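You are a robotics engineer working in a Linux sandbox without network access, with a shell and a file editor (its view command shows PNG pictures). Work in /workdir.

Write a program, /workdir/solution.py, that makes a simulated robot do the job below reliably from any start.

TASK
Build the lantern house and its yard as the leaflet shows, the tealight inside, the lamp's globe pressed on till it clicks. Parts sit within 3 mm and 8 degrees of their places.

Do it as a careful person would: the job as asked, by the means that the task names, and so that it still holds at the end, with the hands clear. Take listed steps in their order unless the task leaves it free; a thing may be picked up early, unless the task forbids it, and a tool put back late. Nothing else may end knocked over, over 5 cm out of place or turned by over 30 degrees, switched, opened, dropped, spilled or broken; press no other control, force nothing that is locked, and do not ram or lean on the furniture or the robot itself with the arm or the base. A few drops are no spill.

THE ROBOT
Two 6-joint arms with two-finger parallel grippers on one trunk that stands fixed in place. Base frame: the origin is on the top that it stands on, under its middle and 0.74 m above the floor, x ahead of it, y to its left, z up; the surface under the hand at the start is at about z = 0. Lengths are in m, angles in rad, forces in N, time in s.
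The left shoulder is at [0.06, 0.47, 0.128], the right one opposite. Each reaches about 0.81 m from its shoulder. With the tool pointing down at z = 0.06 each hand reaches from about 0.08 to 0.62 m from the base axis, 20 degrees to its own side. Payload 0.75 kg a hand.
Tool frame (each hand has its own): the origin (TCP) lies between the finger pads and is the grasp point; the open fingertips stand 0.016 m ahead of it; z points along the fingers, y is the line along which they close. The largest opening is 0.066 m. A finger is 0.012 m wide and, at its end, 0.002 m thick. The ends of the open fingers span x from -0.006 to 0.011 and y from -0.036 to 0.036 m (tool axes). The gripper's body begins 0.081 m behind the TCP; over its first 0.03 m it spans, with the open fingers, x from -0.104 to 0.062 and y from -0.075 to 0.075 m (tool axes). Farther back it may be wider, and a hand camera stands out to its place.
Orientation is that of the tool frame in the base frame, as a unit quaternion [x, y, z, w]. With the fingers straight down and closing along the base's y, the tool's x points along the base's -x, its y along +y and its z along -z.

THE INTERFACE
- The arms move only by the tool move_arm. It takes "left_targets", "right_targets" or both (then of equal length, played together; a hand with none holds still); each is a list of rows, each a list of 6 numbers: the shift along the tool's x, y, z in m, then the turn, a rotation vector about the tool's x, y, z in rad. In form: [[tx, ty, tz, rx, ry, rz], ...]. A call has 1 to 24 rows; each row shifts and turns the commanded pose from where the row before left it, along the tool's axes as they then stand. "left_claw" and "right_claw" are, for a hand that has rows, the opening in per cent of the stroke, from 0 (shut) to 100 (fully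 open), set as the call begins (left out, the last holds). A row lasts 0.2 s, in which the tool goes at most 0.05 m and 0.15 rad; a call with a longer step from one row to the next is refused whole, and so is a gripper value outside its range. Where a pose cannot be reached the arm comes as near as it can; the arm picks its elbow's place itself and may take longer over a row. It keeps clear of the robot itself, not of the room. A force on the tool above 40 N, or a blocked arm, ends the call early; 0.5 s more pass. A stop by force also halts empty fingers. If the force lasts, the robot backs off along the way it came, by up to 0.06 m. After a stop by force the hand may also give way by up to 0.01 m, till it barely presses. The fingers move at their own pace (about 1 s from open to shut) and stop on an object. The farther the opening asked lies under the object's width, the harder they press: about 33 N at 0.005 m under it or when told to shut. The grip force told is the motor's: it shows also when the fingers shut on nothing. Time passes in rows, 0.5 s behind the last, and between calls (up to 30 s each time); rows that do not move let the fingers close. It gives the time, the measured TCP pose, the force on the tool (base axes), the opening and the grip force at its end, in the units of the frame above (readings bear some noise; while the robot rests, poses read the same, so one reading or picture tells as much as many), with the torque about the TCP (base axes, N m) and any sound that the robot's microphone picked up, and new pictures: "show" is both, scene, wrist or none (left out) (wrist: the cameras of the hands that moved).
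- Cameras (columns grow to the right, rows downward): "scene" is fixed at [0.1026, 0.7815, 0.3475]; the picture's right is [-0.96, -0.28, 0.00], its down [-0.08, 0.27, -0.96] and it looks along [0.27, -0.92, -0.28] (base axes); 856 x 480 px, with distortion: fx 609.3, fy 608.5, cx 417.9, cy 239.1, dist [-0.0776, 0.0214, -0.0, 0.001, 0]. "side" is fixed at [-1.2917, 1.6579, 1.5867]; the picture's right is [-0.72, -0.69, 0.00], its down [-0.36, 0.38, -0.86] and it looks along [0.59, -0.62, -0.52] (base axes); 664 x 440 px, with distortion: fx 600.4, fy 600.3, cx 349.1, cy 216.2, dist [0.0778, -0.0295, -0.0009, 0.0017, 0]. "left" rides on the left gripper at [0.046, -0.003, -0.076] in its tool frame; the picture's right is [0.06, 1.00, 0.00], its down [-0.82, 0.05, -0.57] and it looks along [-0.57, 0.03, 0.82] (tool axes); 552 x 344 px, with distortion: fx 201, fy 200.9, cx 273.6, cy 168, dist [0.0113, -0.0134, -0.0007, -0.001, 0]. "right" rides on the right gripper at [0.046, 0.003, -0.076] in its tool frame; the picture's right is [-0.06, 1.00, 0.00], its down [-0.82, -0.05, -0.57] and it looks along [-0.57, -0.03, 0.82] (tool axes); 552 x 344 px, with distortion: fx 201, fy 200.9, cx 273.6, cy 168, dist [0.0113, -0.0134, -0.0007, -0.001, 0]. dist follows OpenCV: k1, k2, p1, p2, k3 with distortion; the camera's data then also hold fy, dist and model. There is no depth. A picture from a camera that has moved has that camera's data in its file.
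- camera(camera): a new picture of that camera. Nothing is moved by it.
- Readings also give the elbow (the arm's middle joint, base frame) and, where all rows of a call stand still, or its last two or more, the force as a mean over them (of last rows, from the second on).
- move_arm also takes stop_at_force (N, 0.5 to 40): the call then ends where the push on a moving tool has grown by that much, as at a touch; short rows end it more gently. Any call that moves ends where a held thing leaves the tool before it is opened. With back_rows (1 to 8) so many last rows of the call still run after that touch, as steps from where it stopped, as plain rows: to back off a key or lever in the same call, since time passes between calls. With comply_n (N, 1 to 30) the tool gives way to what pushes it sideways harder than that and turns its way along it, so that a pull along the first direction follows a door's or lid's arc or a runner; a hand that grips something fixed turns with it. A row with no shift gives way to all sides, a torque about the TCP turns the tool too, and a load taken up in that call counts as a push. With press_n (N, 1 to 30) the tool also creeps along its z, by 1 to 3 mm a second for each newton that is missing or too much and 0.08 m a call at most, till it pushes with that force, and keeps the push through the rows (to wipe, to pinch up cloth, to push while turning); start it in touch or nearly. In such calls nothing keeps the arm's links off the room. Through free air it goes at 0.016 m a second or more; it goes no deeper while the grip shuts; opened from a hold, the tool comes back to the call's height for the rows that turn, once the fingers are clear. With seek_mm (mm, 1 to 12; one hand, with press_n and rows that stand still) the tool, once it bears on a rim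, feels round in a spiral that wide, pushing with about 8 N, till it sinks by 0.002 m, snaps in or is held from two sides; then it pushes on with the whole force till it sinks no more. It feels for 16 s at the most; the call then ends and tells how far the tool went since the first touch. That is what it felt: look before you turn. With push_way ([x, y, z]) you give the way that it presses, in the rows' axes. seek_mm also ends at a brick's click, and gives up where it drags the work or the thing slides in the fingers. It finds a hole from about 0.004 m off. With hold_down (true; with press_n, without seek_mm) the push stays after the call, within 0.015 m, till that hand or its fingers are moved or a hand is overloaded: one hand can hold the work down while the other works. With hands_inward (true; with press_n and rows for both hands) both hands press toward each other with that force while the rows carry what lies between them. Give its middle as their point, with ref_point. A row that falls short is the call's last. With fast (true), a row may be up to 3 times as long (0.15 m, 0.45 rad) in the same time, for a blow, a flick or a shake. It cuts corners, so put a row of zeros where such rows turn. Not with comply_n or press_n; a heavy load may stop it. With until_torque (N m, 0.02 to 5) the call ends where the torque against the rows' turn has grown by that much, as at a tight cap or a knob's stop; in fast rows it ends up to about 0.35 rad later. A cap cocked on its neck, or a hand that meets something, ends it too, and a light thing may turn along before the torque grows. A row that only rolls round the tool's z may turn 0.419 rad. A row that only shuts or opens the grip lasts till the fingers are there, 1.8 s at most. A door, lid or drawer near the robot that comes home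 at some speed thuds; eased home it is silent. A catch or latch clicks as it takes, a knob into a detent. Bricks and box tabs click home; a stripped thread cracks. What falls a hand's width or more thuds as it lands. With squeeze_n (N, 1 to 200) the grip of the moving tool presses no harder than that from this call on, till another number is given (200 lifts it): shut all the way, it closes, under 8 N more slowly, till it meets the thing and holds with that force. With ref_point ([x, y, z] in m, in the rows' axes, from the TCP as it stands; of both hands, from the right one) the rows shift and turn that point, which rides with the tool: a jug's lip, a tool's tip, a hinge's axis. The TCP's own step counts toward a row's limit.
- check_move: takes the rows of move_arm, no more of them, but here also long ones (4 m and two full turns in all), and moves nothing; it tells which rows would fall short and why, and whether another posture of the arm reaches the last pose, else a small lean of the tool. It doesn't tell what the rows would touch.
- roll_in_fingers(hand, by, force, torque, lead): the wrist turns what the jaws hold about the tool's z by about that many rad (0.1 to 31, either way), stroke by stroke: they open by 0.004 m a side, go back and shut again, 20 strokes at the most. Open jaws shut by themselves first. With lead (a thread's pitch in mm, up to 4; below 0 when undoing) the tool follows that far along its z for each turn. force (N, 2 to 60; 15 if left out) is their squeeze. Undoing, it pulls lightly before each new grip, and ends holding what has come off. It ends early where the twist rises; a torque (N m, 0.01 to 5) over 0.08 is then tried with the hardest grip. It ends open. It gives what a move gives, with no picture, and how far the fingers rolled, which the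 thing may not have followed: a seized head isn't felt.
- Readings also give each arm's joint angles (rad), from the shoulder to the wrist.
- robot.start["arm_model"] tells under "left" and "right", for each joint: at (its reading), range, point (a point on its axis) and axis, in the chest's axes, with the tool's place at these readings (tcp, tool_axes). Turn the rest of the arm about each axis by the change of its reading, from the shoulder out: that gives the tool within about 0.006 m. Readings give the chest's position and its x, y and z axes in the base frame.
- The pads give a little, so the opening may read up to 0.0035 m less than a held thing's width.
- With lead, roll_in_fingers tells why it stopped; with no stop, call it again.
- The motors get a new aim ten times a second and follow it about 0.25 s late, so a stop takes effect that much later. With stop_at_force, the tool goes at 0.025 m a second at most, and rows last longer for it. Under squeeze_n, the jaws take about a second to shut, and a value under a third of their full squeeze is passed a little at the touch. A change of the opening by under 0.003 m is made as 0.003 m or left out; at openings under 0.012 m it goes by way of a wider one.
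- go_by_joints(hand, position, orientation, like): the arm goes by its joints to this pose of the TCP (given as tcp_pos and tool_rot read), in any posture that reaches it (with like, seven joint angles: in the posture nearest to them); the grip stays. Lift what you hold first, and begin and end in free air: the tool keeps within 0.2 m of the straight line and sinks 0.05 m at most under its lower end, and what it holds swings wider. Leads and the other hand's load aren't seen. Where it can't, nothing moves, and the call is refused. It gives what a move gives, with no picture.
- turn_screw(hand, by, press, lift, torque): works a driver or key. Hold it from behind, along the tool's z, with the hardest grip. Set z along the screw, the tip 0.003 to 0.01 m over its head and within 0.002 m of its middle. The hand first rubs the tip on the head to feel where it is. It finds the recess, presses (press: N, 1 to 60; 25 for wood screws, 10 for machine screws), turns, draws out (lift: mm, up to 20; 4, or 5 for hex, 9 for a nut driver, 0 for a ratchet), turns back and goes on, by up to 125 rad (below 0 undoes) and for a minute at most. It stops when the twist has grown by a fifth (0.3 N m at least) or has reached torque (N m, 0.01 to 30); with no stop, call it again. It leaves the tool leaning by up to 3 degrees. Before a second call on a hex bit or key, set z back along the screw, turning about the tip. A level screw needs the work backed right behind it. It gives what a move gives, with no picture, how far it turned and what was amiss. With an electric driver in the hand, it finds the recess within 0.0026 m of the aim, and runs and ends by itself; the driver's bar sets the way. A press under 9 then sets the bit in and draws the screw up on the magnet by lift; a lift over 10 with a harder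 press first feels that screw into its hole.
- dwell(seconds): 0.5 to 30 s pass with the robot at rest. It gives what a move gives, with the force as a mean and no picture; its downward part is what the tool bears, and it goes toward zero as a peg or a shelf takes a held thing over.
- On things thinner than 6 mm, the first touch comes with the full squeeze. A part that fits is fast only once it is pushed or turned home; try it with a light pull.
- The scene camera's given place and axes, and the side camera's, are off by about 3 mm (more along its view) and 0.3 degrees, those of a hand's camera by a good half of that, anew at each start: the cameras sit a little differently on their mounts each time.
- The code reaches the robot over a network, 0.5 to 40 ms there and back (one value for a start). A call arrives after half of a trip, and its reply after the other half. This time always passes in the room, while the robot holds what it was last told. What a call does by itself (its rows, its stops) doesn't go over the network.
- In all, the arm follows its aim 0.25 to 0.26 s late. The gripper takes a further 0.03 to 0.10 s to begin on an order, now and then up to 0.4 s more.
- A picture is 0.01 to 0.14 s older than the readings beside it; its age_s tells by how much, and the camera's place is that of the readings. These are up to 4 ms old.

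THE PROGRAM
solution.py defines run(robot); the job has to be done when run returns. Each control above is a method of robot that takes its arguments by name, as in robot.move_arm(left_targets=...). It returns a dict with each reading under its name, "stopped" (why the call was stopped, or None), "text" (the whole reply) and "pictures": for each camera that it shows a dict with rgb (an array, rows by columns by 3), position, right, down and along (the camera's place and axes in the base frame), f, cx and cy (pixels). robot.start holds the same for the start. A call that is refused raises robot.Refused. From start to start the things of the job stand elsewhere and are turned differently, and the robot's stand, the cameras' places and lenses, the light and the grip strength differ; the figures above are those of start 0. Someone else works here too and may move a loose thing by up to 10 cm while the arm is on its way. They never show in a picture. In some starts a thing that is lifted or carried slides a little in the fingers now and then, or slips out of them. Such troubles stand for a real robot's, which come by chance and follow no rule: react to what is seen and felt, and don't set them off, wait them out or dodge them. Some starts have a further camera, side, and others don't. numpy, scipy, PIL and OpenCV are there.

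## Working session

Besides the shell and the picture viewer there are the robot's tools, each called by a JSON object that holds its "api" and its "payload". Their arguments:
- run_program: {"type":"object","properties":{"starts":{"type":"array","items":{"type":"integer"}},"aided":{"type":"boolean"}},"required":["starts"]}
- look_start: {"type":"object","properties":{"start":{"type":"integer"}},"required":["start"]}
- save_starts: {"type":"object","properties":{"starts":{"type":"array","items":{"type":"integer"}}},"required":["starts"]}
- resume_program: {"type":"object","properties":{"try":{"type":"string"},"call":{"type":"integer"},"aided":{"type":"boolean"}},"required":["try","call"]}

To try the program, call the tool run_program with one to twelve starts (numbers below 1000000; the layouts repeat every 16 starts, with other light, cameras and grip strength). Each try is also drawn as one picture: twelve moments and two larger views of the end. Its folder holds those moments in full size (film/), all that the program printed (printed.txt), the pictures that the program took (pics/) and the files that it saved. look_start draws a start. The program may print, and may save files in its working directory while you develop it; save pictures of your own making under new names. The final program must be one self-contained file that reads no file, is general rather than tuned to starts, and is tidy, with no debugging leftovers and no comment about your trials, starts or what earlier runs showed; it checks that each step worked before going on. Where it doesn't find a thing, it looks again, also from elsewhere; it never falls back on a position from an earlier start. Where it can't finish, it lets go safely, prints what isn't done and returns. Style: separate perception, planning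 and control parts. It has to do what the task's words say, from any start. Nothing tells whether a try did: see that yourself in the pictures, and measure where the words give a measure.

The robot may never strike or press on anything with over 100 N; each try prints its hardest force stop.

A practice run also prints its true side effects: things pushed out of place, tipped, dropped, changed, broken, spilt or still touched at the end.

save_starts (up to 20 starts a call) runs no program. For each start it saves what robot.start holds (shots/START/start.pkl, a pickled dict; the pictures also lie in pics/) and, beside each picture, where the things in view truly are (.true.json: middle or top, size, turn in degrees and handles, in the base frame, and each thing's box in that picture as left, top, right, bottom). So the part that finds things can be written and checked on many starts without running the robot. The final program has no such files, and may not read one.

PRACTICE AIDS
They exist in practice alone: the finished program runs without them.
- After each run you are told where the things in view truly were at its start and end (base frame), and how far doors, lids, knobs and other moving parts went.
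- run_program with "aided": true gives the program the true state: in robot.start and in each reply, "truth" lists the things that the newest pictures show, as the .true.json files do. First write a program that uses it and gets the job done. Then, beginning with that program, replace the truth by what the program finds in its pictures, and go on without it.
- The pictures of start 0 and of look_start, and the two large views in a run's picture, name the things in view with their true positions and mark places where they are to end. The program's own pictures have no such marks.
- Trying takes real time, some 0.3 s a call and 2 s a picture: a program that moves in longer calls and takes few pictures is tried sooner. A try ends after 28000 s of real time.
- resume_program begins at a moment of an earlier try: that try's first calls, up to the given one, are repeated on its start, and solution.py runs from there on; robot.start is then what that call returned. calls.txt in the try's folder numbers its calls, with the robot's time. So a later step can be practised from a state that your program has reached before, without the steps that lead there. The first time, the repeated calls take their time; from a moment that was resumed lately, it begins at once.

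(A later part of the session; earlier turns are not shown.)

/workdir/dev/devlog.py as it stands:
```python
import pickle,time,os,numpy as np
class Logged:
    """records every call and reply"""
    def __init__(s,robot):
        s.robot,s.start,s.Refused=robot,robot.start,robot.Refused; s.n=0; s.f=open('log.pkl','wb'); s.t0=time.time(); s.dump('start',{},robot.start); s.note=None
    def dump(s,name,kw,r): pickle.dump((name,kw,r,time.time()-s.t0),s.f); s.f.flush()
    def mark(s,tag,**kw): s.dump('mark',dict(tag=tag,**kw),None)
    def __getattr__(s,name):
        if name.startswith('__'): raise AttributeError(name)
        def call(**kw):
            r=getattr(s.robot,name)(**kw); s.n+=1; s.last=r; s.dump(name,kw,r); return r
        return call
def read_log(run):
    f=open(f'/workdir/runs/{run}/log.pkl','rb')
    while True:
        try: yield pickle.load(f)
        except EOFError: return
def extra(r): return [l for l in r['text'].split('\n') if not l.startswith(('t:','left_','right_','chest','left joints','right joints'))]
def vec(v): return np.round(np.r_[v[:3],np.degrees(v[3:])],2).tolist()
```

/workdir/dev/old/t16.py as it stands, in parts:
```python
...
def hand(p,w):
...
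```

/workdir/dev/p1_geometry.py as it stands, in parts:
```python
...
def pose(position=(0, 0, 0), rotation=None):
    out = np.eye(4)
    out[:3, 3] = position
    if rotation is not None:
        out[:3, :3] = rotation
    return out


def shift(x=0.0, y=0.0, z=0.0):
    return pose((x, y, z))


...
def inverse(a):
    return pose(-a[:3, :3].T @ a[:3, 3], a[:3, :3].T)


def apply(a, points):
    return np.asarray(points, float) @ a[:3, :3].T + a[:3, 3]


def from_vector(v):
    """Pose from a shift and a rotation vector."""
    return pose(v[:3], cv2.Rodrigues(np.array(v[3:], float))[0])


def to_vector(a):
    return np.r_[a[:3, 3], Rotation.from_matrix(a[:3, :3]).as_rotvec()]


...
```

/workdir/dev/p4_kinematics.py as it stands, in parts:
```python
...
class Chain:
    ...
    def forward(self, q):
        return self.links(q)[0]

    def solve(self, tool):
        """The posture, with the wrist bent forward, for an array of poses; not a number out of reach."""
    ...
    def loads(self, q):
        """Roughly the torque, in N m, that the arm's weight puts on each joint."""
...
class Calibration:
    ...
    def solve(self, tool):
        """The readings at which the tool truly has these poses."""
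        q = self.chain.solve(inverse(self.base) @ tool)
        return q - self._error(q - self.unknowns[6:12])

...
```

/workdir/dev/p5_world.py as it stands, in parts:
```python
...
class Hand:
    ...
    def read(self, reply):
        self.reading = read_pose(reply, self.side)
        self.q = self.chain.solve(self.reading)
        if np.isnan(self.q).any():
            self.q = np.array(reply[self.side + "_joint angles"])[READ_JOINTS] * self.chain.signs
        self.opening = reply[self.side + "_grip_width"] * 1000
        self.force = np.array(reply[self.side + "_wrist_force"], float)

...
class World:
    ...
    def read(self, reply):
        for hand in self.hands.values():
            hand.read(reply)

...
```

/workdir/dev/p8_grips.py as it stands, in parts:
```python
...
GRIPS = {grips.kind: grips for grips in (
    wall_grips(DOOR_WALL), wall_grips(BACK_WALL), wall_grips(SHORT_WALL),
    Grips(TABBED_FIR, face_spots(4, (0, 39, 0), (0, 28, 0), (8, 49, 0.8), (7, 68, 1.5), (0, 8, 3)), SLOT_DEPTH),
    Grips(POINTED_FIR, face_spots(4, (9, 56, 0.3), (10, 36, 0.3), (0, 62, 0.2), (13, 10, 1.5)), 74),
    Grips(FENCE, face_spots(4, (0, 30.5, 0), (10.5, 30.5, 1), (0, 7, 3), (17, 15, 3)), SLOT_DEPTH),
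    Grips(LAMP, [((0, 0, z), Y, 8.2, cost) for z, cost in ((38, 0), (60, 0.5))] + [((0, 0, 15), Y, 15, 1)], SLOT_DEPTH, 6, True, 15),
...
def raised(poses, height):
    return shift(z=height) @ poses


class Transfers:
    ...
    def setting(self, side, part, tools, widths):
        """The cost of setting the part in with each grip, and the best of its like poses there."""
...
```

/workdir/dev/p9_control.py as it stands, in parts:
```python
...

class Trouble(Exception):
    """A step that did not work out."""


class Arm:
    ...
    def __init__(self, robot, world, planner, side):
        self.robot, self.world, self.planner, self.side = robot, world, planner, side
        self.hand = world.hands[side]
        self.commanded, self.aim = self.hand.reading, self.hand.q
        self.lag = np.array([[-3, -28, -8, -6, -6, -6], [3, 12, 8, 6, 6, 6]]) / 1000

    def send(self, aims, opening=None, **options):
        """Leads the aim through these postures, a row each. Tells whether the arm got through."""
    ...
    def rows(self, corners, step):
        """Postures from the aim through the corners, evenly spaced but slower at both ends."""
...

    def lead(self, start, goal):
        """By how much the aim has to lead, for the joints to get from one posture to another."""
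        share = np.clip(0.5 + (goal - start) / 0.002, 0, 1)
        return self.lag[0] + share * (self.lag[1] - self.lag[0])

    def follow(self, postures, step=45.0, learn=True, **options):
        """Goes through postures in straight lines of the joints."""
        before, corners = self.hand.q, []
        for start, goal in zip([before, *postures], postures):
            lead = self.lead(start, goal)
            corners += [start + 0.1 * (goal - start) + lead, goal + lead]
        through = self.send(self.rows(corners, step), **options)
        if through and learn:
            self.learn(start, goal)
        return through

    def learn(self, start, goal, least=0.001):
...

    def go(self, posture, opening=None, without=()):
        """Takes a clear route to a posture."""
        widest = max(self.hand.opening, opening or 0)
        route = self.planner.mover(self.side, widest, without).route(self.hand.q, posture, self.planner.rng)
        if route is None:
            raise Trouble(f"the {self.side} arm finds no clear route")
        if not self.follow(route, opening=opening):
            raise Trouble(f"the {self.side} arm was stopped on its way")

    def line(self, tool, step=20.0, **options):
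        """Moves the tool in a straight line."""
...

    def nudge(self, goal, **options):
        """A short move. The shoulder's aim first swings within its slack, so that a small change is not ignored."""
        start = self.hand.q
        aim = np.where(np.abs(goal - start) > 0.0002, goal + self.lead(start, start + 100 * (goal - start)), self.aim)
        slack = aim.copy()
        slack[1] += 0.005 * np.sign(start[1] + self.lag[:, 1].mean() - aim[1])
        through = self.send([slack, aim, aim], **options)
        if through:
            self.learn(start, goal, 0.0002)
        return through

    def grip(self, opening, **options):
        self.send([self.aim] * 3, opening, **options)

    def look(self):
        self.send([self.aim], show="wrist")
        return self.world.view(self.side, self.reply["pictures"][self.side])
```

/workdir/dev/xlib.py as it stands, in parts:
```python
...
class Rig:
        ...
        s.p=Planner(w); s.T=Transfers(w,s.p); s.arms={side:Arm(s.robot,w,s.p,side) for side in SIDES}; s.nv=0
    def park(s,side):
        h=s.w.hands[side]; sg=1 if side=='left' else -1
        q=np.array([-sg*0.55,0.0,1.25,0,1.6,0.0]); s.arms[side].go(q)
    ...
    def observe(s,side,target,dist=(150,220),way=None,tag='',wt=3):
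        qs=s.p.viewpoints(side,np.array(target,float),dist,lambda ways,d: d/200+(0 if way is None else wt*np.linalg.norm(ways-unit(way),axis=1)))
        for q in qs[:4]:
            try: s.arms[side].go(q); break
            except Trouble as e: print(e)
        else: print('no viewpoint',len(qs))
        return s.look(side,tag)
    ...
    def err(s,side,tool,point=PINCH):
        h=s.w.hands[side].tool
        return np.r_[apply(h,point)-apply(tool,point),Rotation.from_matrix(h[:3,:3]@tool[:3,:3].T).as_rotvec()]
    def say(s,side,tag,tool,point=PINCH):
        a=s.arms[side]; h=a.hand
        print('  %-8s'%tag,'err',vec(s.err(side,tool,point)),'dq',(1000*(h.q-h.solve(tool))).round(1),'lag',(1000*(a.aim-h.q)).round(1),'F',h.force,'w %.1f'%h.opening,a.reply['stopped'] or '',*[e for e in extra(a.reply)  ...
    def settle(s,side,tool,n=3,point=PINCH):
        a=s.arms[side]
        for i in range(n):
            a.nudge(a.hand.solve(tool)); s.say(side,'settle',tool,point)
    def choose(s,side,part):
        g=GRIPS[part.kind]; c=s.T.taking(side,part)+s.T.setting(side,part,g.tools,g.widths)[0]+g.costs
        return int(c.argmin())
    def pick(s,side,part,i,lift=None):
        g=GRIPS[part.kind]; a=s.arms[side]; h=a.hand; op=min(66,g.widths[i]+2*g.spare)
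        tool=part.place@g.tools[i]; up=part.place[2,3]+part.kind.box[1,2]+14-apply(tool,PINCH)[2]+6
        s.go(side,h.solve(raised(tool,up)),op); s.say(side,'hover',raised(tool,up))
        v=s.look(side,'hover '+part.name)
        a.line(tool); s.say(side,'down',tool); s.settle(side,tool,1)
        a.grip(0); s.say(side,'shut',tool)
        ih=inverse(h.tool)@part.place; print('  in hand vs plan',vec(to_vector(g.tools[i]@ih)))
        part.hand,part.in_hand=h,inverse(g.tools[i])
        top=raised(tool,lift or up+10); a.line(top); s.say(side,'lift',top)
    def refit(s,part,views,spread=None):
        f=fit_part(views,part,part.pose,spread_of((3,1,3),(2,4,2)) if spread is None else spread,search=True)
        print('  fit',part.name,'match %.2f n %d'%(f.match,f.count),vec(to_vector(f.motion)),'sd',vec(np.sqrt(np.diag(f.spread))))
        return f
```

```bash
cd /workdir/dev; cat ../runs/006_start8/printed.txt | tail -12; python - <<'EOF'
s=open('p9_control.py').read()
a=s.index('    def lead(self'); b=s.index('    def go(self')
s=s[:a]+'''    def lead(self, start, goal):
        """By how much the aim has to lead, for the joints to get from one posture to another."""
        lag = LAG.copy()
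        lag[0, 1] = 0.006 - 0.0038 * self.hand.chain.loads(goal)[1]
        share = np.clip(0.5 + (goal - start) / 0.004, 0, 1)
        return lag[0] + share * (lag[1] - lag[0])

    def follow(self, postures, step=45.0, **options):
        """Goes through postures in straight lines of the joints."""
        corners = []
        for start, goal in zip([self.hand.q, *postures], postures):
            lead = self.lead(start, goal)
            corners += [start + 0.1 * (goal - start) + lead, goal + lead]
        return self.send(self.rows(corners, step), **options)

'''+s[b:]
a=s.index('    def nudge(self'); b=s.index('    def grip(self')
s=s[:a]+s[b:]
s=s.replace('''        self.lag = np.array([[-3, -28, -8, -6, -6, -6], [3, 12, 8, 6, 6, 6]]) / 1000
''','').replace('''

class Trouble''','''LAG = np.array([[-3, -28, -8, -4, -8, -4], [2, 14, 6, 4, 4, 4]]) / 1000


class Trouble''')
open('p9_control.py','w').write(s)
s=open('xlib.py').read()
s=s.replace("a.line(tool); s.say(side,'down',tool); s.settle(side,tool,1)","a.line(tool); s.say(side,'down',tool)")
s=s.replace("part.hand,part.in_hand=h,inverse(g.tools[i])","ih[1,3]=0; part.hand,part.in_hand=h,pose(ih[:3,3],inverse(g.tools[i])[:3,:3])")
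s=s.replace("    def park(s","    def block_roof(s):\n        s.p.ground[140:190,200:420]=np.maximum(s.p.ground[140:190,200:420],75)\n    def park(s")
open('xlib.py','w').write(s)
EOF
cat > ../solution.py <<'EOF'
import sys; sys.path.insert(0,'/workdir/dev')
from xlib import *
def run(robot):
    r=Rig(robot); w=r.w; L,R=r.arms['left'],r.arms['right']; r.block_roof()
    r.park('right')
    r.observe('left',(-60,250,30),way=(-1,0,1.5)); r.observe('left',(-20,80,30),way=(-1,1,1))
    part=w.part('fence 2'); g=GRIPS[part.kind]
    i=r.choose('left',part); r.pick('left',part,i,lift=45)
    h=L.hand; foot=part.in_hand[:3,3]
    c,goals=r.T.setting('left',part,inverse(part.in_hand)[None],g.widths[[i]]); goal=goals[0]
    tool=goal@inverse(part.in_hand)
    r.go('left',h.solve(raised(tool,g.rise+30)))
    L.line(raised(tool,g.rise+12))
    v1=r.look('left','held')
    r.observe('right',(-20,-40,30),way=(-1,-1,1))
    v2=r.observe('right',apply(goal,(0,0,g.rise+12)),(110,160),way=(-1,-0.5,0.6),tag='side')
    f=r.refit(part,[v1,v2]); part.in_hand=inverse(h.tool)@f.pose
    foot=part.in_hand[:3,3]; tool=goal@inverse(part.in_hand)
    def approach(T,bias):
        B=pose(apply(T,foot))@from_vector(bias)@pose(-apply(T,foot))@T
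        q1=h.solve(B); q0=h.solve(raised(B,12))+np.array([6,0,0,0,0,0])/1000
        L.follow([q0,q1],15)
    H=raised(tool,g.rise+3); bias=np.zeros(6)
    for k in range(7):
        approach(H,bias); r.say('left','ilc',H,foot)
        if k not in (4,5): bias-=r.err('left',H,foot)
    down=lambda: [float(x) for x in (inverse(h.tool)[:3,:3]@-Z)]
    def resync(T):
        tl=h.chain.forward(h.solve(T))
        rep=r.robot.go_by_joints(hand='left',position=[float(x) for x in tl[:3,3]/1000],orientation=[float(x) for x in Rotation.from_matrix(tl[:3,:3]).as_quat()],like=L.reply['left_joint angles'])
        w.read(rep); L.commanded=tl; L.aim=h.chain.solve(tl); print(extra(rep),rep['t']); r.say('left','joints',T,foot)
    for off in ((0,0),(1.5,0),(-3,0),(0,2),(2,-2)):
        print('offset',off)
        approach(shift(*off)@H,bias); r.say('left','over',H,foot); t0=L.reply['t']
        L.send([L.aim]*3,press_n=8,seek_mm=5,push_way=down()); print(extra(L.reply),L.reply['t']-t0); r.say('left','seek',tool,foot)
        v2=r.look('right','in'); f=r.refit(part,[v2]); print('  seen off goal',vec(to_vector(inverse(goal)@f.pose)))
        L.commanded=h.reading; L.aim=h.q
        T=raised(h.tool,25); L.line(T); r.say('left','up',T,foot)
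        resync(raised(tool,30))
        L.line(raised(tool,22)); r.say('left','after',raised(tool,22),foot)
EOF
```

```text
left hand would fall short: row 2 (row 2: the arm is stretched; short by 0.461 m and 0.0 rad; no clear posture reaches the last pose from here)
```

{"api": "run_program", "payload": {"starts": [0,1,2,4]}}

```text
start 0: the program ran to its end; ended at 162 s after 54 calls; force stops 0; side effects: house fence1 is still touched; picture: runs/009_start0/film.png
truly, at the start (base frame, m): battery tealight middle [0.277, -0.23, 0.027], turned -68.0 degrees; door wall middle [0.264, 0.286, 0.041], turned -90.0 degrees; two window wall middle [0.332, 0.286, 0.041], turned -90.0 degrees; short wall middle [0.4, 0.286, 0.041], turned -90.0 degrees; short wall middle [0.468, 0.286, 0.041], turned -90.0 degrees; picket fence middle [0.264, 0.176, 0.031], turned -90.0 degrees; picket fence middle [0.332, 0.176, 0.031], turned -90.0 degrees; picket fence middle [0.4, 0.176, 0.031], turned -90.0 degrees; tabbed fir half middle [0.334, -0.249, 0.052], turned -90.0 degrees; pointed fir half middle [0.334, -0.354, 0.049], turned -90.0 degrees; tabbed fir half middle [0.402, -0.249, 0.052], turned -90.0 degrees; pointed fir half middle [0.402, -0.354, 0.049], turned -90.0 degrees; tabbed fir half middle [0.47, -0.249, 0.052], turned -90.0 degrees; pointed fir half middle [0.47, -0.354, 0.049], turned -90.0 degrees; lamp post middle [0.254, -0.294, 0.052], turned -90.0 degrees; snowy roof middle [0.129, -0.15, 0.033], turned 173.0 degrees
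truly, at the end (base frame, m): battery tealight middle [0.277, -0.23, 0.027], turned -68.0 degrees; door wall middle [0.264, 0.286, 0.041], turned -90.0 degrees; two window wall middle [0.332, 0.286, 0.041], turned -90.0 degrees; short wall middle [0.4, 0.286, 0.041], turned -90.0 degrees; short wall middle [0.468, 0.286, 0.041], turned -90.0 degrees; picket fence middle [0.264, 0.176, 0.031], turned -90.0 degrees; picket fence middle [0.35, 0.002, 0.053], turned 89.0 degrees; picket fence middle [0.4, 0.176, 0.031], turned -90.0 degrees; tabbed fir half middle [0.334, -0.249, 0.052], turned -90.0 degrees; pointed fir half middle [0.334, -0.354, 0.049], turned -90.0 degrees; tabbed fir half middle [0.402, -0.249, 0.052], turned -90.0 degrees; pointed fir half middle [0.402, -0.354, 0.049], turned -90.0 degrees; tabbed fir half middle [0.47, -0.249, 0.052], turned -90.0 degrees; pointed fir half middle [0.47, -0.354, 0.049], turned -90.0 degrees; lamp post middle [0.254, -0.294, 0.052], turned -90.0 degrees; snowy roof middle [0.129, -0.15, 0.033], turned 173.0 degrees
, 0.84, 0.52, 0.26] dq [ 0.8  8.9 12.7  1.3 -4.8 -3.5] lag [-3.3 -3.5  6.1 -2.3 -7.7  4.4] F [ 3.1 -1.3  8.4] w 3.2 
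['the left tool went since the first touch: [0.001, -0.0018, -0.0052]', 'stopped in row 3 (left hand): it sank and bears again, or is held from two sides; the commanded pose is now the measured one'] 16.30000000000001
  seek     err [0.25, 0.63, -0.09, -0.45, -0.02, -0.35] dq [  3.3  -6.6  13.3  -6.3 -12.   12.6] lag [0. 0. 0. 0. 0. 0.] F [ 1.8 -3.6  3.4] w 3.2 stopped in row 3 (left hand): it sank and bears again, or is held from two sides; the commanded pose is now the measured one
  view 9 right in match 0.85 n 600 [0.93, -0.09, -0.38, -0.04, -0.07, -0.04]
  fit fence 2 match 0.90 n 103 [-1.32, 0.06, 6.12, -1.67, 12.39, 0.36] sd [1.1, 0.36, 0.91, 0.37, 1.03, 0.26]
  seen off goal [-6.5, -0.28, 6.48, -1.62, 11.95, -0.0]
  up       err [1.26, 0.36, 0.23, 0.07, -0.4, 0.07] dq [-0.6 -1.5  1.7  6.8 -3.5 -2.7] lag [  0.3 -28.1  -9.7  -2.8   7.5  -1.3] F [ 0.8 -1.  -6.1] w 3.2 
[] 137.2
  joints   err [0.21, 3.45, -6.35, 0.68, 0.35, 0.22] dq [ 3.   5.6 10.1  1.9 -2.6 -0.9] lag [ -3.   -5.6 -10.1  -1.9   2.5   0.9] F [-7.9 12.4 -2.6] w 3.2 
  after    err [-0.25, 0.64, -0.08, 0.11, 0.24, -0.18] dq [ 1.5  1.5 -2.6 -2.8  5.6  4.6] lag [ -4.5  -9.3   8.6  -1.2 -13.6  -0.6] F [ 1.6 -0.8  4.1] w 3.2 
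offset (2, -2)
  over     err [-0.31, 0.44, -11.13, 1.01, 0.64, -0.15] dq [ -0.3  27.4 -13.3   0.8   6.9   1.5] lag [-3.4 -4.  -0.1 -1.1 -5.5 -3.4] F [ 2.8 -1.1  4. ] w 3.2 
['the left tool went since the first touch: [0.0017, -0.0035, -0.0012]'] 17.400000000000006
  seek     err [1.35, -5.31, -2.36, 0.05, 1.14, -0.1] dq [  3.6  34.6 -54.5 -15.9  32.7   5.2] lag [ -7.2 -23.8  15.8  17.2   6.4 -11.5] F [-18.2  19.4  14.4] w 3.2 
  view 10 right in match 0.85 n 613 [-0.29, -0.38, -0.13, -0.06, -0.04, 0.04]
  fit fence 2 match 0.90 n 102 [-3.2, -0.13, 6.57, -3.28, 12.35, -0.06] sd [1.18, 0.43, 1.33, 0.59, 1.57, 0.31]
  seen off goal [-2.13, 0.24, 4.56, -4.47, 12.32, -0.38]
  up       err [10.21, 4.45, -11.51, 0.66, -0.63, 0.38] dq [ 13.   20.1   0.9  14.9 -17.4   6.1] lag [-13.4 -50.5  -8.9 -12.3  21.4 -10.1] F [-4.9  5.3 -3.8] w 3.2 
[] 160.5
  joints   err [0.56, 5.07, -25.29, 2.15, 1.3, 0.13] dq [ 4.8 45.8 -0.1  2.5 -1.6  2.5] lag [ -4.8 -45.8   0.1  -2.6   1.6  -2.5] F [ 12.3 -15.3  -0.3] w 3.2 
  after    err [-1.62, 1.93, -12.84, 1.17, 0.65, 0.02] dq [-1.5 22.2  1.6  2.5 -0.8 -2.2] lag [ -1.5 -51.9   4.4  -6.5  -7.2   2.4] F [ 11.6 -14.2  -0.5] w 3.2

start 1: the program ran to its end; ended at 152 s after 54 calls; force stops 0; side effects: house fence1 is still touched; picture: runs/009_start1/film.png
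truly, at the start (base frame, m): battery tealight middle [0.225, -0.2, 0.027], turned -103.0 degrees; door wall middle [0.264, 0.286, 0.041], turned -90.0 degrees; two window wall middle [0.332, 0.286, 0.041], turned -90.0 degrees; short wall middle [0.4, 0.286, 0.041], turned -90.0 degrees; short wall middle [0.468, 0.286, 0.041], turned -90.0 degrees; picket fence middle [0.264, 0.176, 0.031], turned -90.0 degrees; picket fence middle [0.332, 0.176, 0.031], turned -90.0 degrees; picket fence middle [0.4, 0.176, 0.031], turned -90.0 degrees; tabbed fir half middle [0.334, -0.249, 0.052], turned -90.0 degrees; pointed fir half middle [0.334, -0.354, 0.049], turned -90.0 degrees; tabbed fir half middle [0.402, -0.249, 0.052], turned -90.0 degrees; pointed fir half middle [0.402, -0.354, 0.049], turned -90.0 degrees; tabbed fir half middle [0.47, -0.249, 0.052], turned -90.0 degrees; pointed fir half middle [0.47, -0.354, 0.049], turned -90.0 degrees; lamp post middle [0.254, -0.294, 0.052], turned -90.0 degrees; snowy roof middle [0.175, 0.017, 0.039], turned 160.0 degrees
truly, at the end (base frame, m): battery tealight middle [0.225, -0.2, 0.027], turned -103.0 degrees; door wall middle [0.264, 0.286, 0.041], turned -90.0 degrees; two window wall middle [0.332, 0.286, 0.041], turned -90.0 degrees; short wall middle [0.4, 0.286, 0.041], turned -90.0 degrees; short wall middle [0.468, 0.286, 0.041], turned -90.0 degrees; picket fence middle [0.264, 0.176, 0.031], turned -90.0 degrees; picket fence middle [0.352, 0.001, 0.063], turned 90.0 degrees; picket fence middle [0.4, 0.176, 0.031], turned -90.0 degrees; tabbed fir half middle [0.334, -0.249, 0.052], turned -90.0 degrees; pointed fir half middle [0.334, -0.354, 0.049], turned -90.0 degrees; tabbed fir half middle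 [0.402, -0.249, 0.052], turned -90.0 degrees; pointed fir half middle [0.402, -0.354, 0.049], turned -90.0 degrees; tabbed fir half middle [0.47, -0.249, 0.052], turned -90.0 degrees; pointed fir half middle [0.47, -0.354, 0.049], turned -90.0 degrees; lamp post middle [0.254, -0.294, 0.052], turned -90.0 degrees; snowy roof middle [0.175, 0.017, 0.039], turned 160.0 degrees
.5 -0.8] F [ 1.9 -0.1  3.4] w 3.4 
  after    err [-0.89, 1.27, -3.83, 0.34, 0.09, 0.04] dq [-1.   2.1  8.6  2.1 -5.  -1.8] lag [-2.  -5.4 -2.6 -3.2 -3.   3.6] F [ 1.5 -0.4  3.5] w 3.4 
offset (0, 2)
  over     err [-0.54, 5.94, -10.29, 0.92, 0.69, 0.08] dq [ 6.   6.6 21.7 -1.9 -8.   5.5] lag [-5.6 -1.  -4.6  0.8  2.6  1.2] F [ 2.  -1.7  5.1] w 3.4 
['the left tool went since the first touch: [0.0023, -0.0033, -0.0065]'] 17.69999999999999
  seek     err [1.08, 2.53, -7.0, 1.05, 1.85, -1.21] dq [ 12.8  33.7 -38.5 -19.6  41.   35.5] lag [-12.6 -40.6  30.3  19.5  -8.7 -31.8] F [-20.6  22.   14.5] w 3.4 
  view 9 right in match 0.80 n 637 [0.9, -0.11, -0.17, -0.05, -0.34, 0.06]
  fit fence 2 match 0.60 n 57 [-4.28, -0.47, 5.76, -8.65, 13.4, 0.8] sd [1.52, 0.66, 1.57, 1.2, 2.65, 0.81]
  seen off goal [-11.49, -2.04, -0.26, -10.35, 14.56, -0.55]
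  up       err [1.11, -1.66, -8.92, 0.34, 0.29, 0.21] dq [  0.4  22.9 -11.6  -0.7  -3.7  -2.9] lag [ -1.  -53.3   3.7   2.3   7.7  -1.1] F [-13.   10.   -4.1] w 3.4 
[] 126.5
  joints   err [-1.36, 4.38, -26.02, 2.16, 1.7, 0.03] dq [ 4.5 48.5 -1.7 -4.4  1.3  4.4] lag [ -4.5 -48.5   1.7   4.4  -1.3  -4.4] F [ 10.1 -14.4  -0.9] w 3.4 
  after    err [-1.06, 2.47, -11.62, 1.24, 0.32, -0.07] dq [-2.2 18.6  4.2  7.5 -1.9 -2.4] lag [ -0.8 -48.5   1.8  -3.6  -6.1  -1.6] F [ 5.9 -7.6 -3.4] w 3.4 
offset (2, -2)
  over     err [1.26, 2.35, -11.78, 1.25, 0.83, -0.05] dq [  4.6  30.  -15.8  -0.3  12.3   4.6] lag [-5.3 -6.3  0.6 -0.3 -3.6 -0. ] F [ 1.8 -1.3  4. ] w 3.4 
['the left tool went since the first touch: [-0.0014, 0.0009, -0.0009]'] 17.700000000000017
  seek     err [0.14, 2.18, -8.08, 0.23, -0.25, 0.19] dq [ -0.3   1.8  24.1   6.1 -25.4  -3.6] lag [ -0.6   9.3 -64.7  -5.7  71.8   5.2] F [ 7.6 -7.2 16.6] w 3.4 
  view 10 right in match 0.81 n 638 [1.12, -0.17, -0.58, -0.05, -0.28, 0.03]
  fit fence 2 match 0.48 n 49 [-3.08, -0.36, 5.52, -7.61, 10.35, 0.52] sd [1.65, 0.66, 1.43, 1.2, 2.72, 0.8]
  seen off goal [-8.88, -3.08, -2.04, -7.37, 10.4, 0.73]
  up       err [-1.3, 6.09, -16.15, 1.73, 0.86, 0.31] dq [ 2.4 22.  13.   4.5 -1.9 -4. ] lag [ -3.1 -51.7 -21.   -3.    5.9   0. ] F [ 0.8  0.7 -4.2] w 3.4 
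[] 150.8
  joints   err [-2.03, 5.18, -17.75, 1.73, 0.81, 0.25] dq [ 0.1 22.5 17.4  5.2 -7.2 -5. ] lag [ -0.1 -22.5 -17.4  -5.2   7.2   5. ] F [-4.5  6.9 -2.8] w 3.4 
  after    err [-0.05, -0.04, -8.54, 0.51, 0.25, -0.06] dq [-0.6 16.2 -0.9  1.2 -5.5  0.5] lag [  0.1 -46.1  -1.4  -5.2  -2.5   3.5] F [ 6.6 -9.  -1.3] w 3.4

start 2: the program ran to its end; ended at 153 s after 54 calls; force stops 0; side effects: house fence1 is still touched; picture: runs/009_start2/film.png
truly, at the start (base frame, m): battery tealight middle [0.12, -0.183, 0.018], turned 74.0 degrees; door wall middle [0.264, 0.286, 0.041], turned -90.0 degrees; two window wall middle [0.332, 0.286, 0.041], turned -90.0 degrees; short wall middle [0.4, 0.286, 0.041], turned -90.0 degrees; short wall middle [0.468, 0.286, 0.041], turned -90.0 degrees; picket fence middle [0.264, 0.176, 0.031], turned -90.0 degrees; picket fence middle [0.332, 0.176, 0.031], turned -90.0 degrees; picket fence middle [0.4, 0.176, 0.031], turned -90.0 degrees; tabbed fir half middle [0.335, -0.249, 0.052], turned -90.0 degrees; pointed fir half middle [0.334, -0.354, 0.049], turned -90.0 degrees; tabbed fir half middle [0.403, -0.249, 0.052], turned -90.0 degrees; pointed fir half middle [0.402, -0.354, 0.049], turned -90.0 degrees; tabbed fir half middle [0.471, -0.249, 0.052], turned -90.0 degrees; pointed fir half middle [0.47, -0.354, 0.049], turned -90.0 degrees; lamp post middle [0.254, -0.294, 0.052], turned -90.0 degrees; snowy roof middle [0.257, -0.028, 0.042], turned 70.0 degrees
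truly, at the end (base frame, m): battery tealight middle [0.12, -0.183, 0.018], turned 74.0 degrees; door wall middle [0.264, 0.286, 0.041], turned -90.0 degrees; two window wall middle [0.332, 0.286, 0.041], turned -90.0 degrees; short wall middle [0.4, 0.286, 0.041], turned -90.0 degrees; short wall middle [0.468, 0.286, 0.041], turned -90.0 degrees; picket fence middle [0.264, 0.176, 0.031], turned -90.0 degrees; picket fence middle [0.351, -0.001, 0.063], turned 89.0 degrees; picket fence middle [0.4, 0.176, 0.031], turned -90.0 degrees; tabbed fir half middle [0.334, -0.249, 0.052], turned -90.0 degrees; pointed fir half middle [0.334, -0.354, 0.049], turned -90.0 degrees; tabbed fir half middle [0.402, -0.249, 0.052], turned -90.0 degrees; pointed fir half middle [0.402, -0.354, 0.049], turned -90.0 degrees; tabbed fir half middle [0.47, -0.249, 0.052], turned -90.0 degrees; pointed fir half middle [0.47, -0.354, 0.049], turned -90.0 degrees; lamp post middle [0.254, -0.294, 0.052], turned -90.0 degrees; snowy roof middle [0.257, -0.028, 0.042], turned 70.0 degrees
 0.26, -0.18] dq [  2.1   3.3  22.4   2.2 -13.1   5.9] lag [-3.9 -5.7  7.6 -2.7 -6.7 -0.4] F [ 4.4 -6.  10.6] w 3.2 
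['the left tool went since the first touch: [0.001, -0.0038, -0.0059]', 'stopped in row 3 (left hand): it sank and bears again, or is held from two sides; the commanded pose is now the measured one'] 8.399999999999991
  seek     err [0.34, -0.52, -0.86, -0.22, 0.19, -0.09] dq [ 2.2  2.2 -0.8 -5.5 -2.4  5.2] lag [0. 0. 0. 0. 0. 0.] F [-5.2  7.3 -1.5] w 3.2 stopped in row 3 (left hand): it sank and bears again, or is held from two sides; the commanded pose is now the measured one
  view 9 right in match 0.86 n 639 [0.63, 0.13, -0.28, -0.01, -0.19, -0.1]
  fit fence 2 match 0.90 n 104 [-1.27, 0.27, 6.45, -1.25, 15.56, -0.13] sd [1.12, 0.37, 1.05, 0.37, 1.03, 0.27]
  seen off goal [-6.41, 0.19, 6.44, -1.42, 15.34, -0.25]
  up       err [-0.66, 1.24, -0.28, 0.07, -0.09, -0.16] dq [-0.5 -5.6 11.   1.7 -4.9  2.4] lag [ -0.2 -24.8 -19.    1.4   8.9  -6.4] F [-0.8  2.7 -6.7] w 3.2 
[] 129.1
  joints   err [-1.41, 2.95, -5.88, 0.67, 0.61, 0.12] dq [ 1.9  5.5  8.9 -2.2  1.2 -0.1] lag [-1.9 -5.5 -8.9  2.2 -1.3  0.1] F [-8.4 12.2 -1.7] w 3.2 
  after    err [-0.16, 1.59, -3.97, 0.25, -0.13, -0.08] dq [ -0.5  -1.   14.9   4.2 -11.4   1.1] lag [ -2.3 -17.2  -8.9  -0.6   3.4   2.7] F [  6.8 -10.2   3.4] w 3.2 
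offset (2, -2)
  over     err [-0.01, 0.61, -10.74, 1.0, 0.58, -0.21] dq [  0.2  26.9 -14.    1.2   7.4   3. ] lag [ -3.1 -10.2   9.6  -1.2 -12.    0.3] F [ 0.5 -0.4  3.8] w 3.2 
['the left tool went since the first touch: [-0.0021, 0.001, -0.0009]'] 17.299999999999983
  seek     err [-0.3, 0.27, -1.34, -0.18, -1.11, 0.79] dq [ -7.3 -14.5  31.3  16.7 -31.7 -22.6] lag [  4.4  20.2 -63.3 -15.8  65.6  22.8] F [-0.3  7.7 11.9] w 3.2 
  view 10 right in match 0.85 n 609 [0.66, 0.09, -0.34, -0.0, -0.2, -0.06]
  fit fence 2 match 0.88 n 99 [-1.24, 0.29, 5.9, -0.84, 12.45, -0.21] sd [1.27, 0.39, 0.99, 0.34, 0.93, 0.29]
  seen off goal [-5.85, -0.5, 5.04, 0.18, 12.11, 0.69]
  up       err [-8.49, -2.12, -11.53, 1.14, 1.44, -0.49] dq [-10.5  27.3 -12.   -9.8  15.1  -1.6] lag [  9.9 -57.4   4.   12.4 -11.1  -2.4] F [-5.5  9.4 -4.1] w 3.2 
[] 152.1
  joints   err [-3.81, 3.45, -11.67, 1.4, 0.7, 0.27] dq [-4.  13.1 13.7  4.3 -0.5 -9.3] lag [  4.  -13.1 -13.7  -4.3   0.4   9.3] F [-10.4  13.8  -3.4] w 3.2 
  after    err [-0.81, -0.92, -2.98, 0.1, 0.18, -0.26] dq [-1.2  7.  -2.7 -2.1 -0.8  3.6] lag [  3.2 -37.3   8.7  -1.9  -7.2   0.4] F [  7.9 -12.8   2.8] w 3.2

start 4: the program ran to its end; ended at 141 s after 53 calls; force stops 0; side effects: house fence1 is still touched; picture: runs/009_start4/film.png
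truly, at the start (base frame, m): battery tealight middle [0.061, -0.21, 0.018], turned 71.0 degrees; door wall middle [0.214, 0.286, 0.041], turned -90.0 degrees; two window wall middle [0.282, 0.286, 0.041], turned -90.0 degrees; short wall middle [0.35, 0.286, 0.041], turned -90.0 degrees; short wall middle [0.418, 0.286, 0.041], turned -90.0 degrees; picket fence middle [0.214, 0.176, 0.031], turned -90.0 degrees; picket fence middle [0.282, 0.176, 0.031], turned -90.0 degrees; picket fence middle [0.35, 0.176, 0.031], turned -90.0 degrees; tabbed fir half middle [0.284, -0.249, 0.052], turned -90.0 degrees; pointed fir half middle [0.284, -0.354, 0.049], turned -90.0 degrees; tabbed fir half middle [0.352, -0.249, 0.052], turned -90.0 degrees; pointed fir half middle [0.352, -0.354, 0.049], turned -90.0 degrees; tabbed fir half middle [0.42, -0.249, 0.052], turned -90.0 degrees; pointed fir half middle [0.42, -0.354, 0.049], turned -90.0 degrees; lamp post middle [0.204, -0.294, 0.052], turned -90.0 degrees; snowy roof middle [0.117, 0.062, 0.038], turned -76.0 degrees
truly, at the end (base frame, m): battery tealight middle [0.061, -0.21, 0.018], turned 71.0 degrees; door wall middle [0.214, 0.286, 0.041], turned -90.0 degrees; two window wall middle [0.282, 0.286, 0.041], turned -90.0 degrees; short wall middle [0.35, 0.286, 0.041], turned -90.0 degrees; short wall middle [0.418, 0.286, 0.041], turned -90.0 degrees; picket fence middle [0.214, 0.176, 0.031], turned -90.0 degrees; picket fence middle [0.301, 0.0, 0.053], turned -90.0 degrees; picket fence middle [0.35, 0.176, 0.031], turned -90.0 degrees; tabbed fir half middle [0.284, -0.249, 0.052], turned -90.0 degrees; pointed fir half middle [0.284, -0.354, 0.049], turned -90.0 degrees; tabbed fir half middle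 [0.352, -0.249, 0.052], turned -90.0 degrees; pointed fir half middle [0.352, -0.354, 0.049], turned -90.0 degrees; tabbed fir half middle [0.42, -0.249, 0.052], turned -90.0 degrees; pointed fir half middle [0.42, -0.354, 0.049], turned -90.0 degrees; lamp post middle [0.204, -0.294, 0.052], turned -90.0 degrees; snowy roof middle [0.117, 0.062, 0.038], turned -76.0 degrees
9 -10.3   0. ] w 3.2 
offset (0, 2)
  over     err [-1.09, 6.25, -4.84, 0.73, 0.52, 0.1] dq [ 4.9 -4.1 22.8 -2.2 -2.9  3.9] lag [-4.5  5.9  2.2 -2.5 -9.8  4.3] F [ 4.1 -3.5 15.3] w 3.2 
['the left tool went since the first touch: [0.0009, -0.0015, -0.0055]', 'stopped in row 3 (left hand): it sank and bears again, or is held from two sides; the commanded pose is now the measured one'] 2.0
  seek     err [0.09, 4.29, 3.36, 0.5, 0.24, -0.09] dq [ 4.1 -8.6  2.9  0.3 15.7  4.6] lag [0. 0. 0. 0. 0. 0.] F [ 1.6 -5.4  2.6] w 3.2 stopped in row 3 (left hand): it sank and bears again, or is held from two sides; the commanded pose is now the measured one
  view 9 right in match 0.82 n 609 [0.18, -0.32, -0.08, -0.01, -0.08, -0.05]
  fit fence 2 match 0.78 n 80 [1.3, 0.27, 2.17, 3.16, -10.58, 1.05] sd [1.45, 0.76, 0.92, 0.7, 1.07, 0.51]
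  seen off goal [9.31, 1.23, 6.07, 3.23, -10.92, 0.98]
  up       err [0.61, 0.49, 0.66, 0.14, -0.1, 0.18] dq [ 0.2  0.  -2.5  3.2  3.5 -3.8] lag [ -0.8 -28.8  -5.6   0.1   0.5  -0.2] F [ 0.  -0.7 -5.1] w 3.2 
[] 116.2
  joints   err [0.57, 4.02, -4.17, 0.56, 0.23, 0.18] dq [ 4.1  0.3 12.8  1.1 -2.6  1. ] lag [ -4.1  -0.3 -12.8  -1.1   2.6  -1. ] F [-0.6  2.   2.7] w 3.2 
  after    err [-1.2, 2.4, -12.38, 1.06, 0.55, 0.06] dq [-0.  19.3  6.9  0.6 -5.6 -0.9] lag [-3.  -5.4 -0.9 -3.9 -2.4  2. ] F [ 0.6 -1.9  4.5] w 3.2 
offset (2, -2)
  over     err [0.1, 2.21, -10.92, 1.22, 0.67, -0.25] dq [ 2.4 25.  -8.3 -0.4  7.9  6.4] lag [-2.5 -6.3  3.8 -3.7 -7.9  0.4] F [ 1.4 -0.6  4.9] w 3.2 
['the left tool went since the first touch: [-0.0007, 0.0057, 0.0005]'] 17.200000000000003
  seek     err [0.36, 5.78, 2.64, -0.21, -0.32, 0.32] dq [  4.5 -25.7  36.6   2.9 -16.9  -0.8] lag [ -4.6  30.6 -65.   -6.1  54.5   4.8] F [ 5.  -9.6 16.2] w 3.2 
  view 10 right in match 0.80 n 593 [0.7, -0.42, -0.14, -0.05, -0.19, -0.0]
  fit fence 2 match 0.82 n 80 [1.31, 0.11, 2.84, 2.93, -8.19, 0.91] sd [1.45, 0.73, 0.86, 0.67, 1.07, 0.42]
  seen off goal [9.62, 0.79, 5.41, 2.55, -7.72, 1.27]
  up       err [-1.74, 8.99, -18.78, 2.4, 1.05, -0.17] dq [ 3.7 24.6 18.5  4.4  2.3  5.4] lag [ -4.3 -53.  -26.6  -0.8   1.7  -9.4] F [ 0.2  0.7 -5.7] w 3.2 
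[] 139.8
  joints   err [0.26, 4.26, -7.19, 0.65, 0.14, 0.04] dq [  2.9   1.9  20.3   3.1 -11.1   2.3] lag [ -2.9  -1.9 -20.3  -3.1  11.1  -2.3] F [-6.1 12.9 -1.8] w 3.2 
  after    err [-0.75, 0.96, -10.76, 0.98, 0.48, 0.05] dq [-0.9 21.8 -2.8  1.3 -0.3 -2. ] lag [-2.1 -7.8 -5.2 -5.3 -7.7  0.5] F [-2.5  7.7  1.3] w 3.2
```

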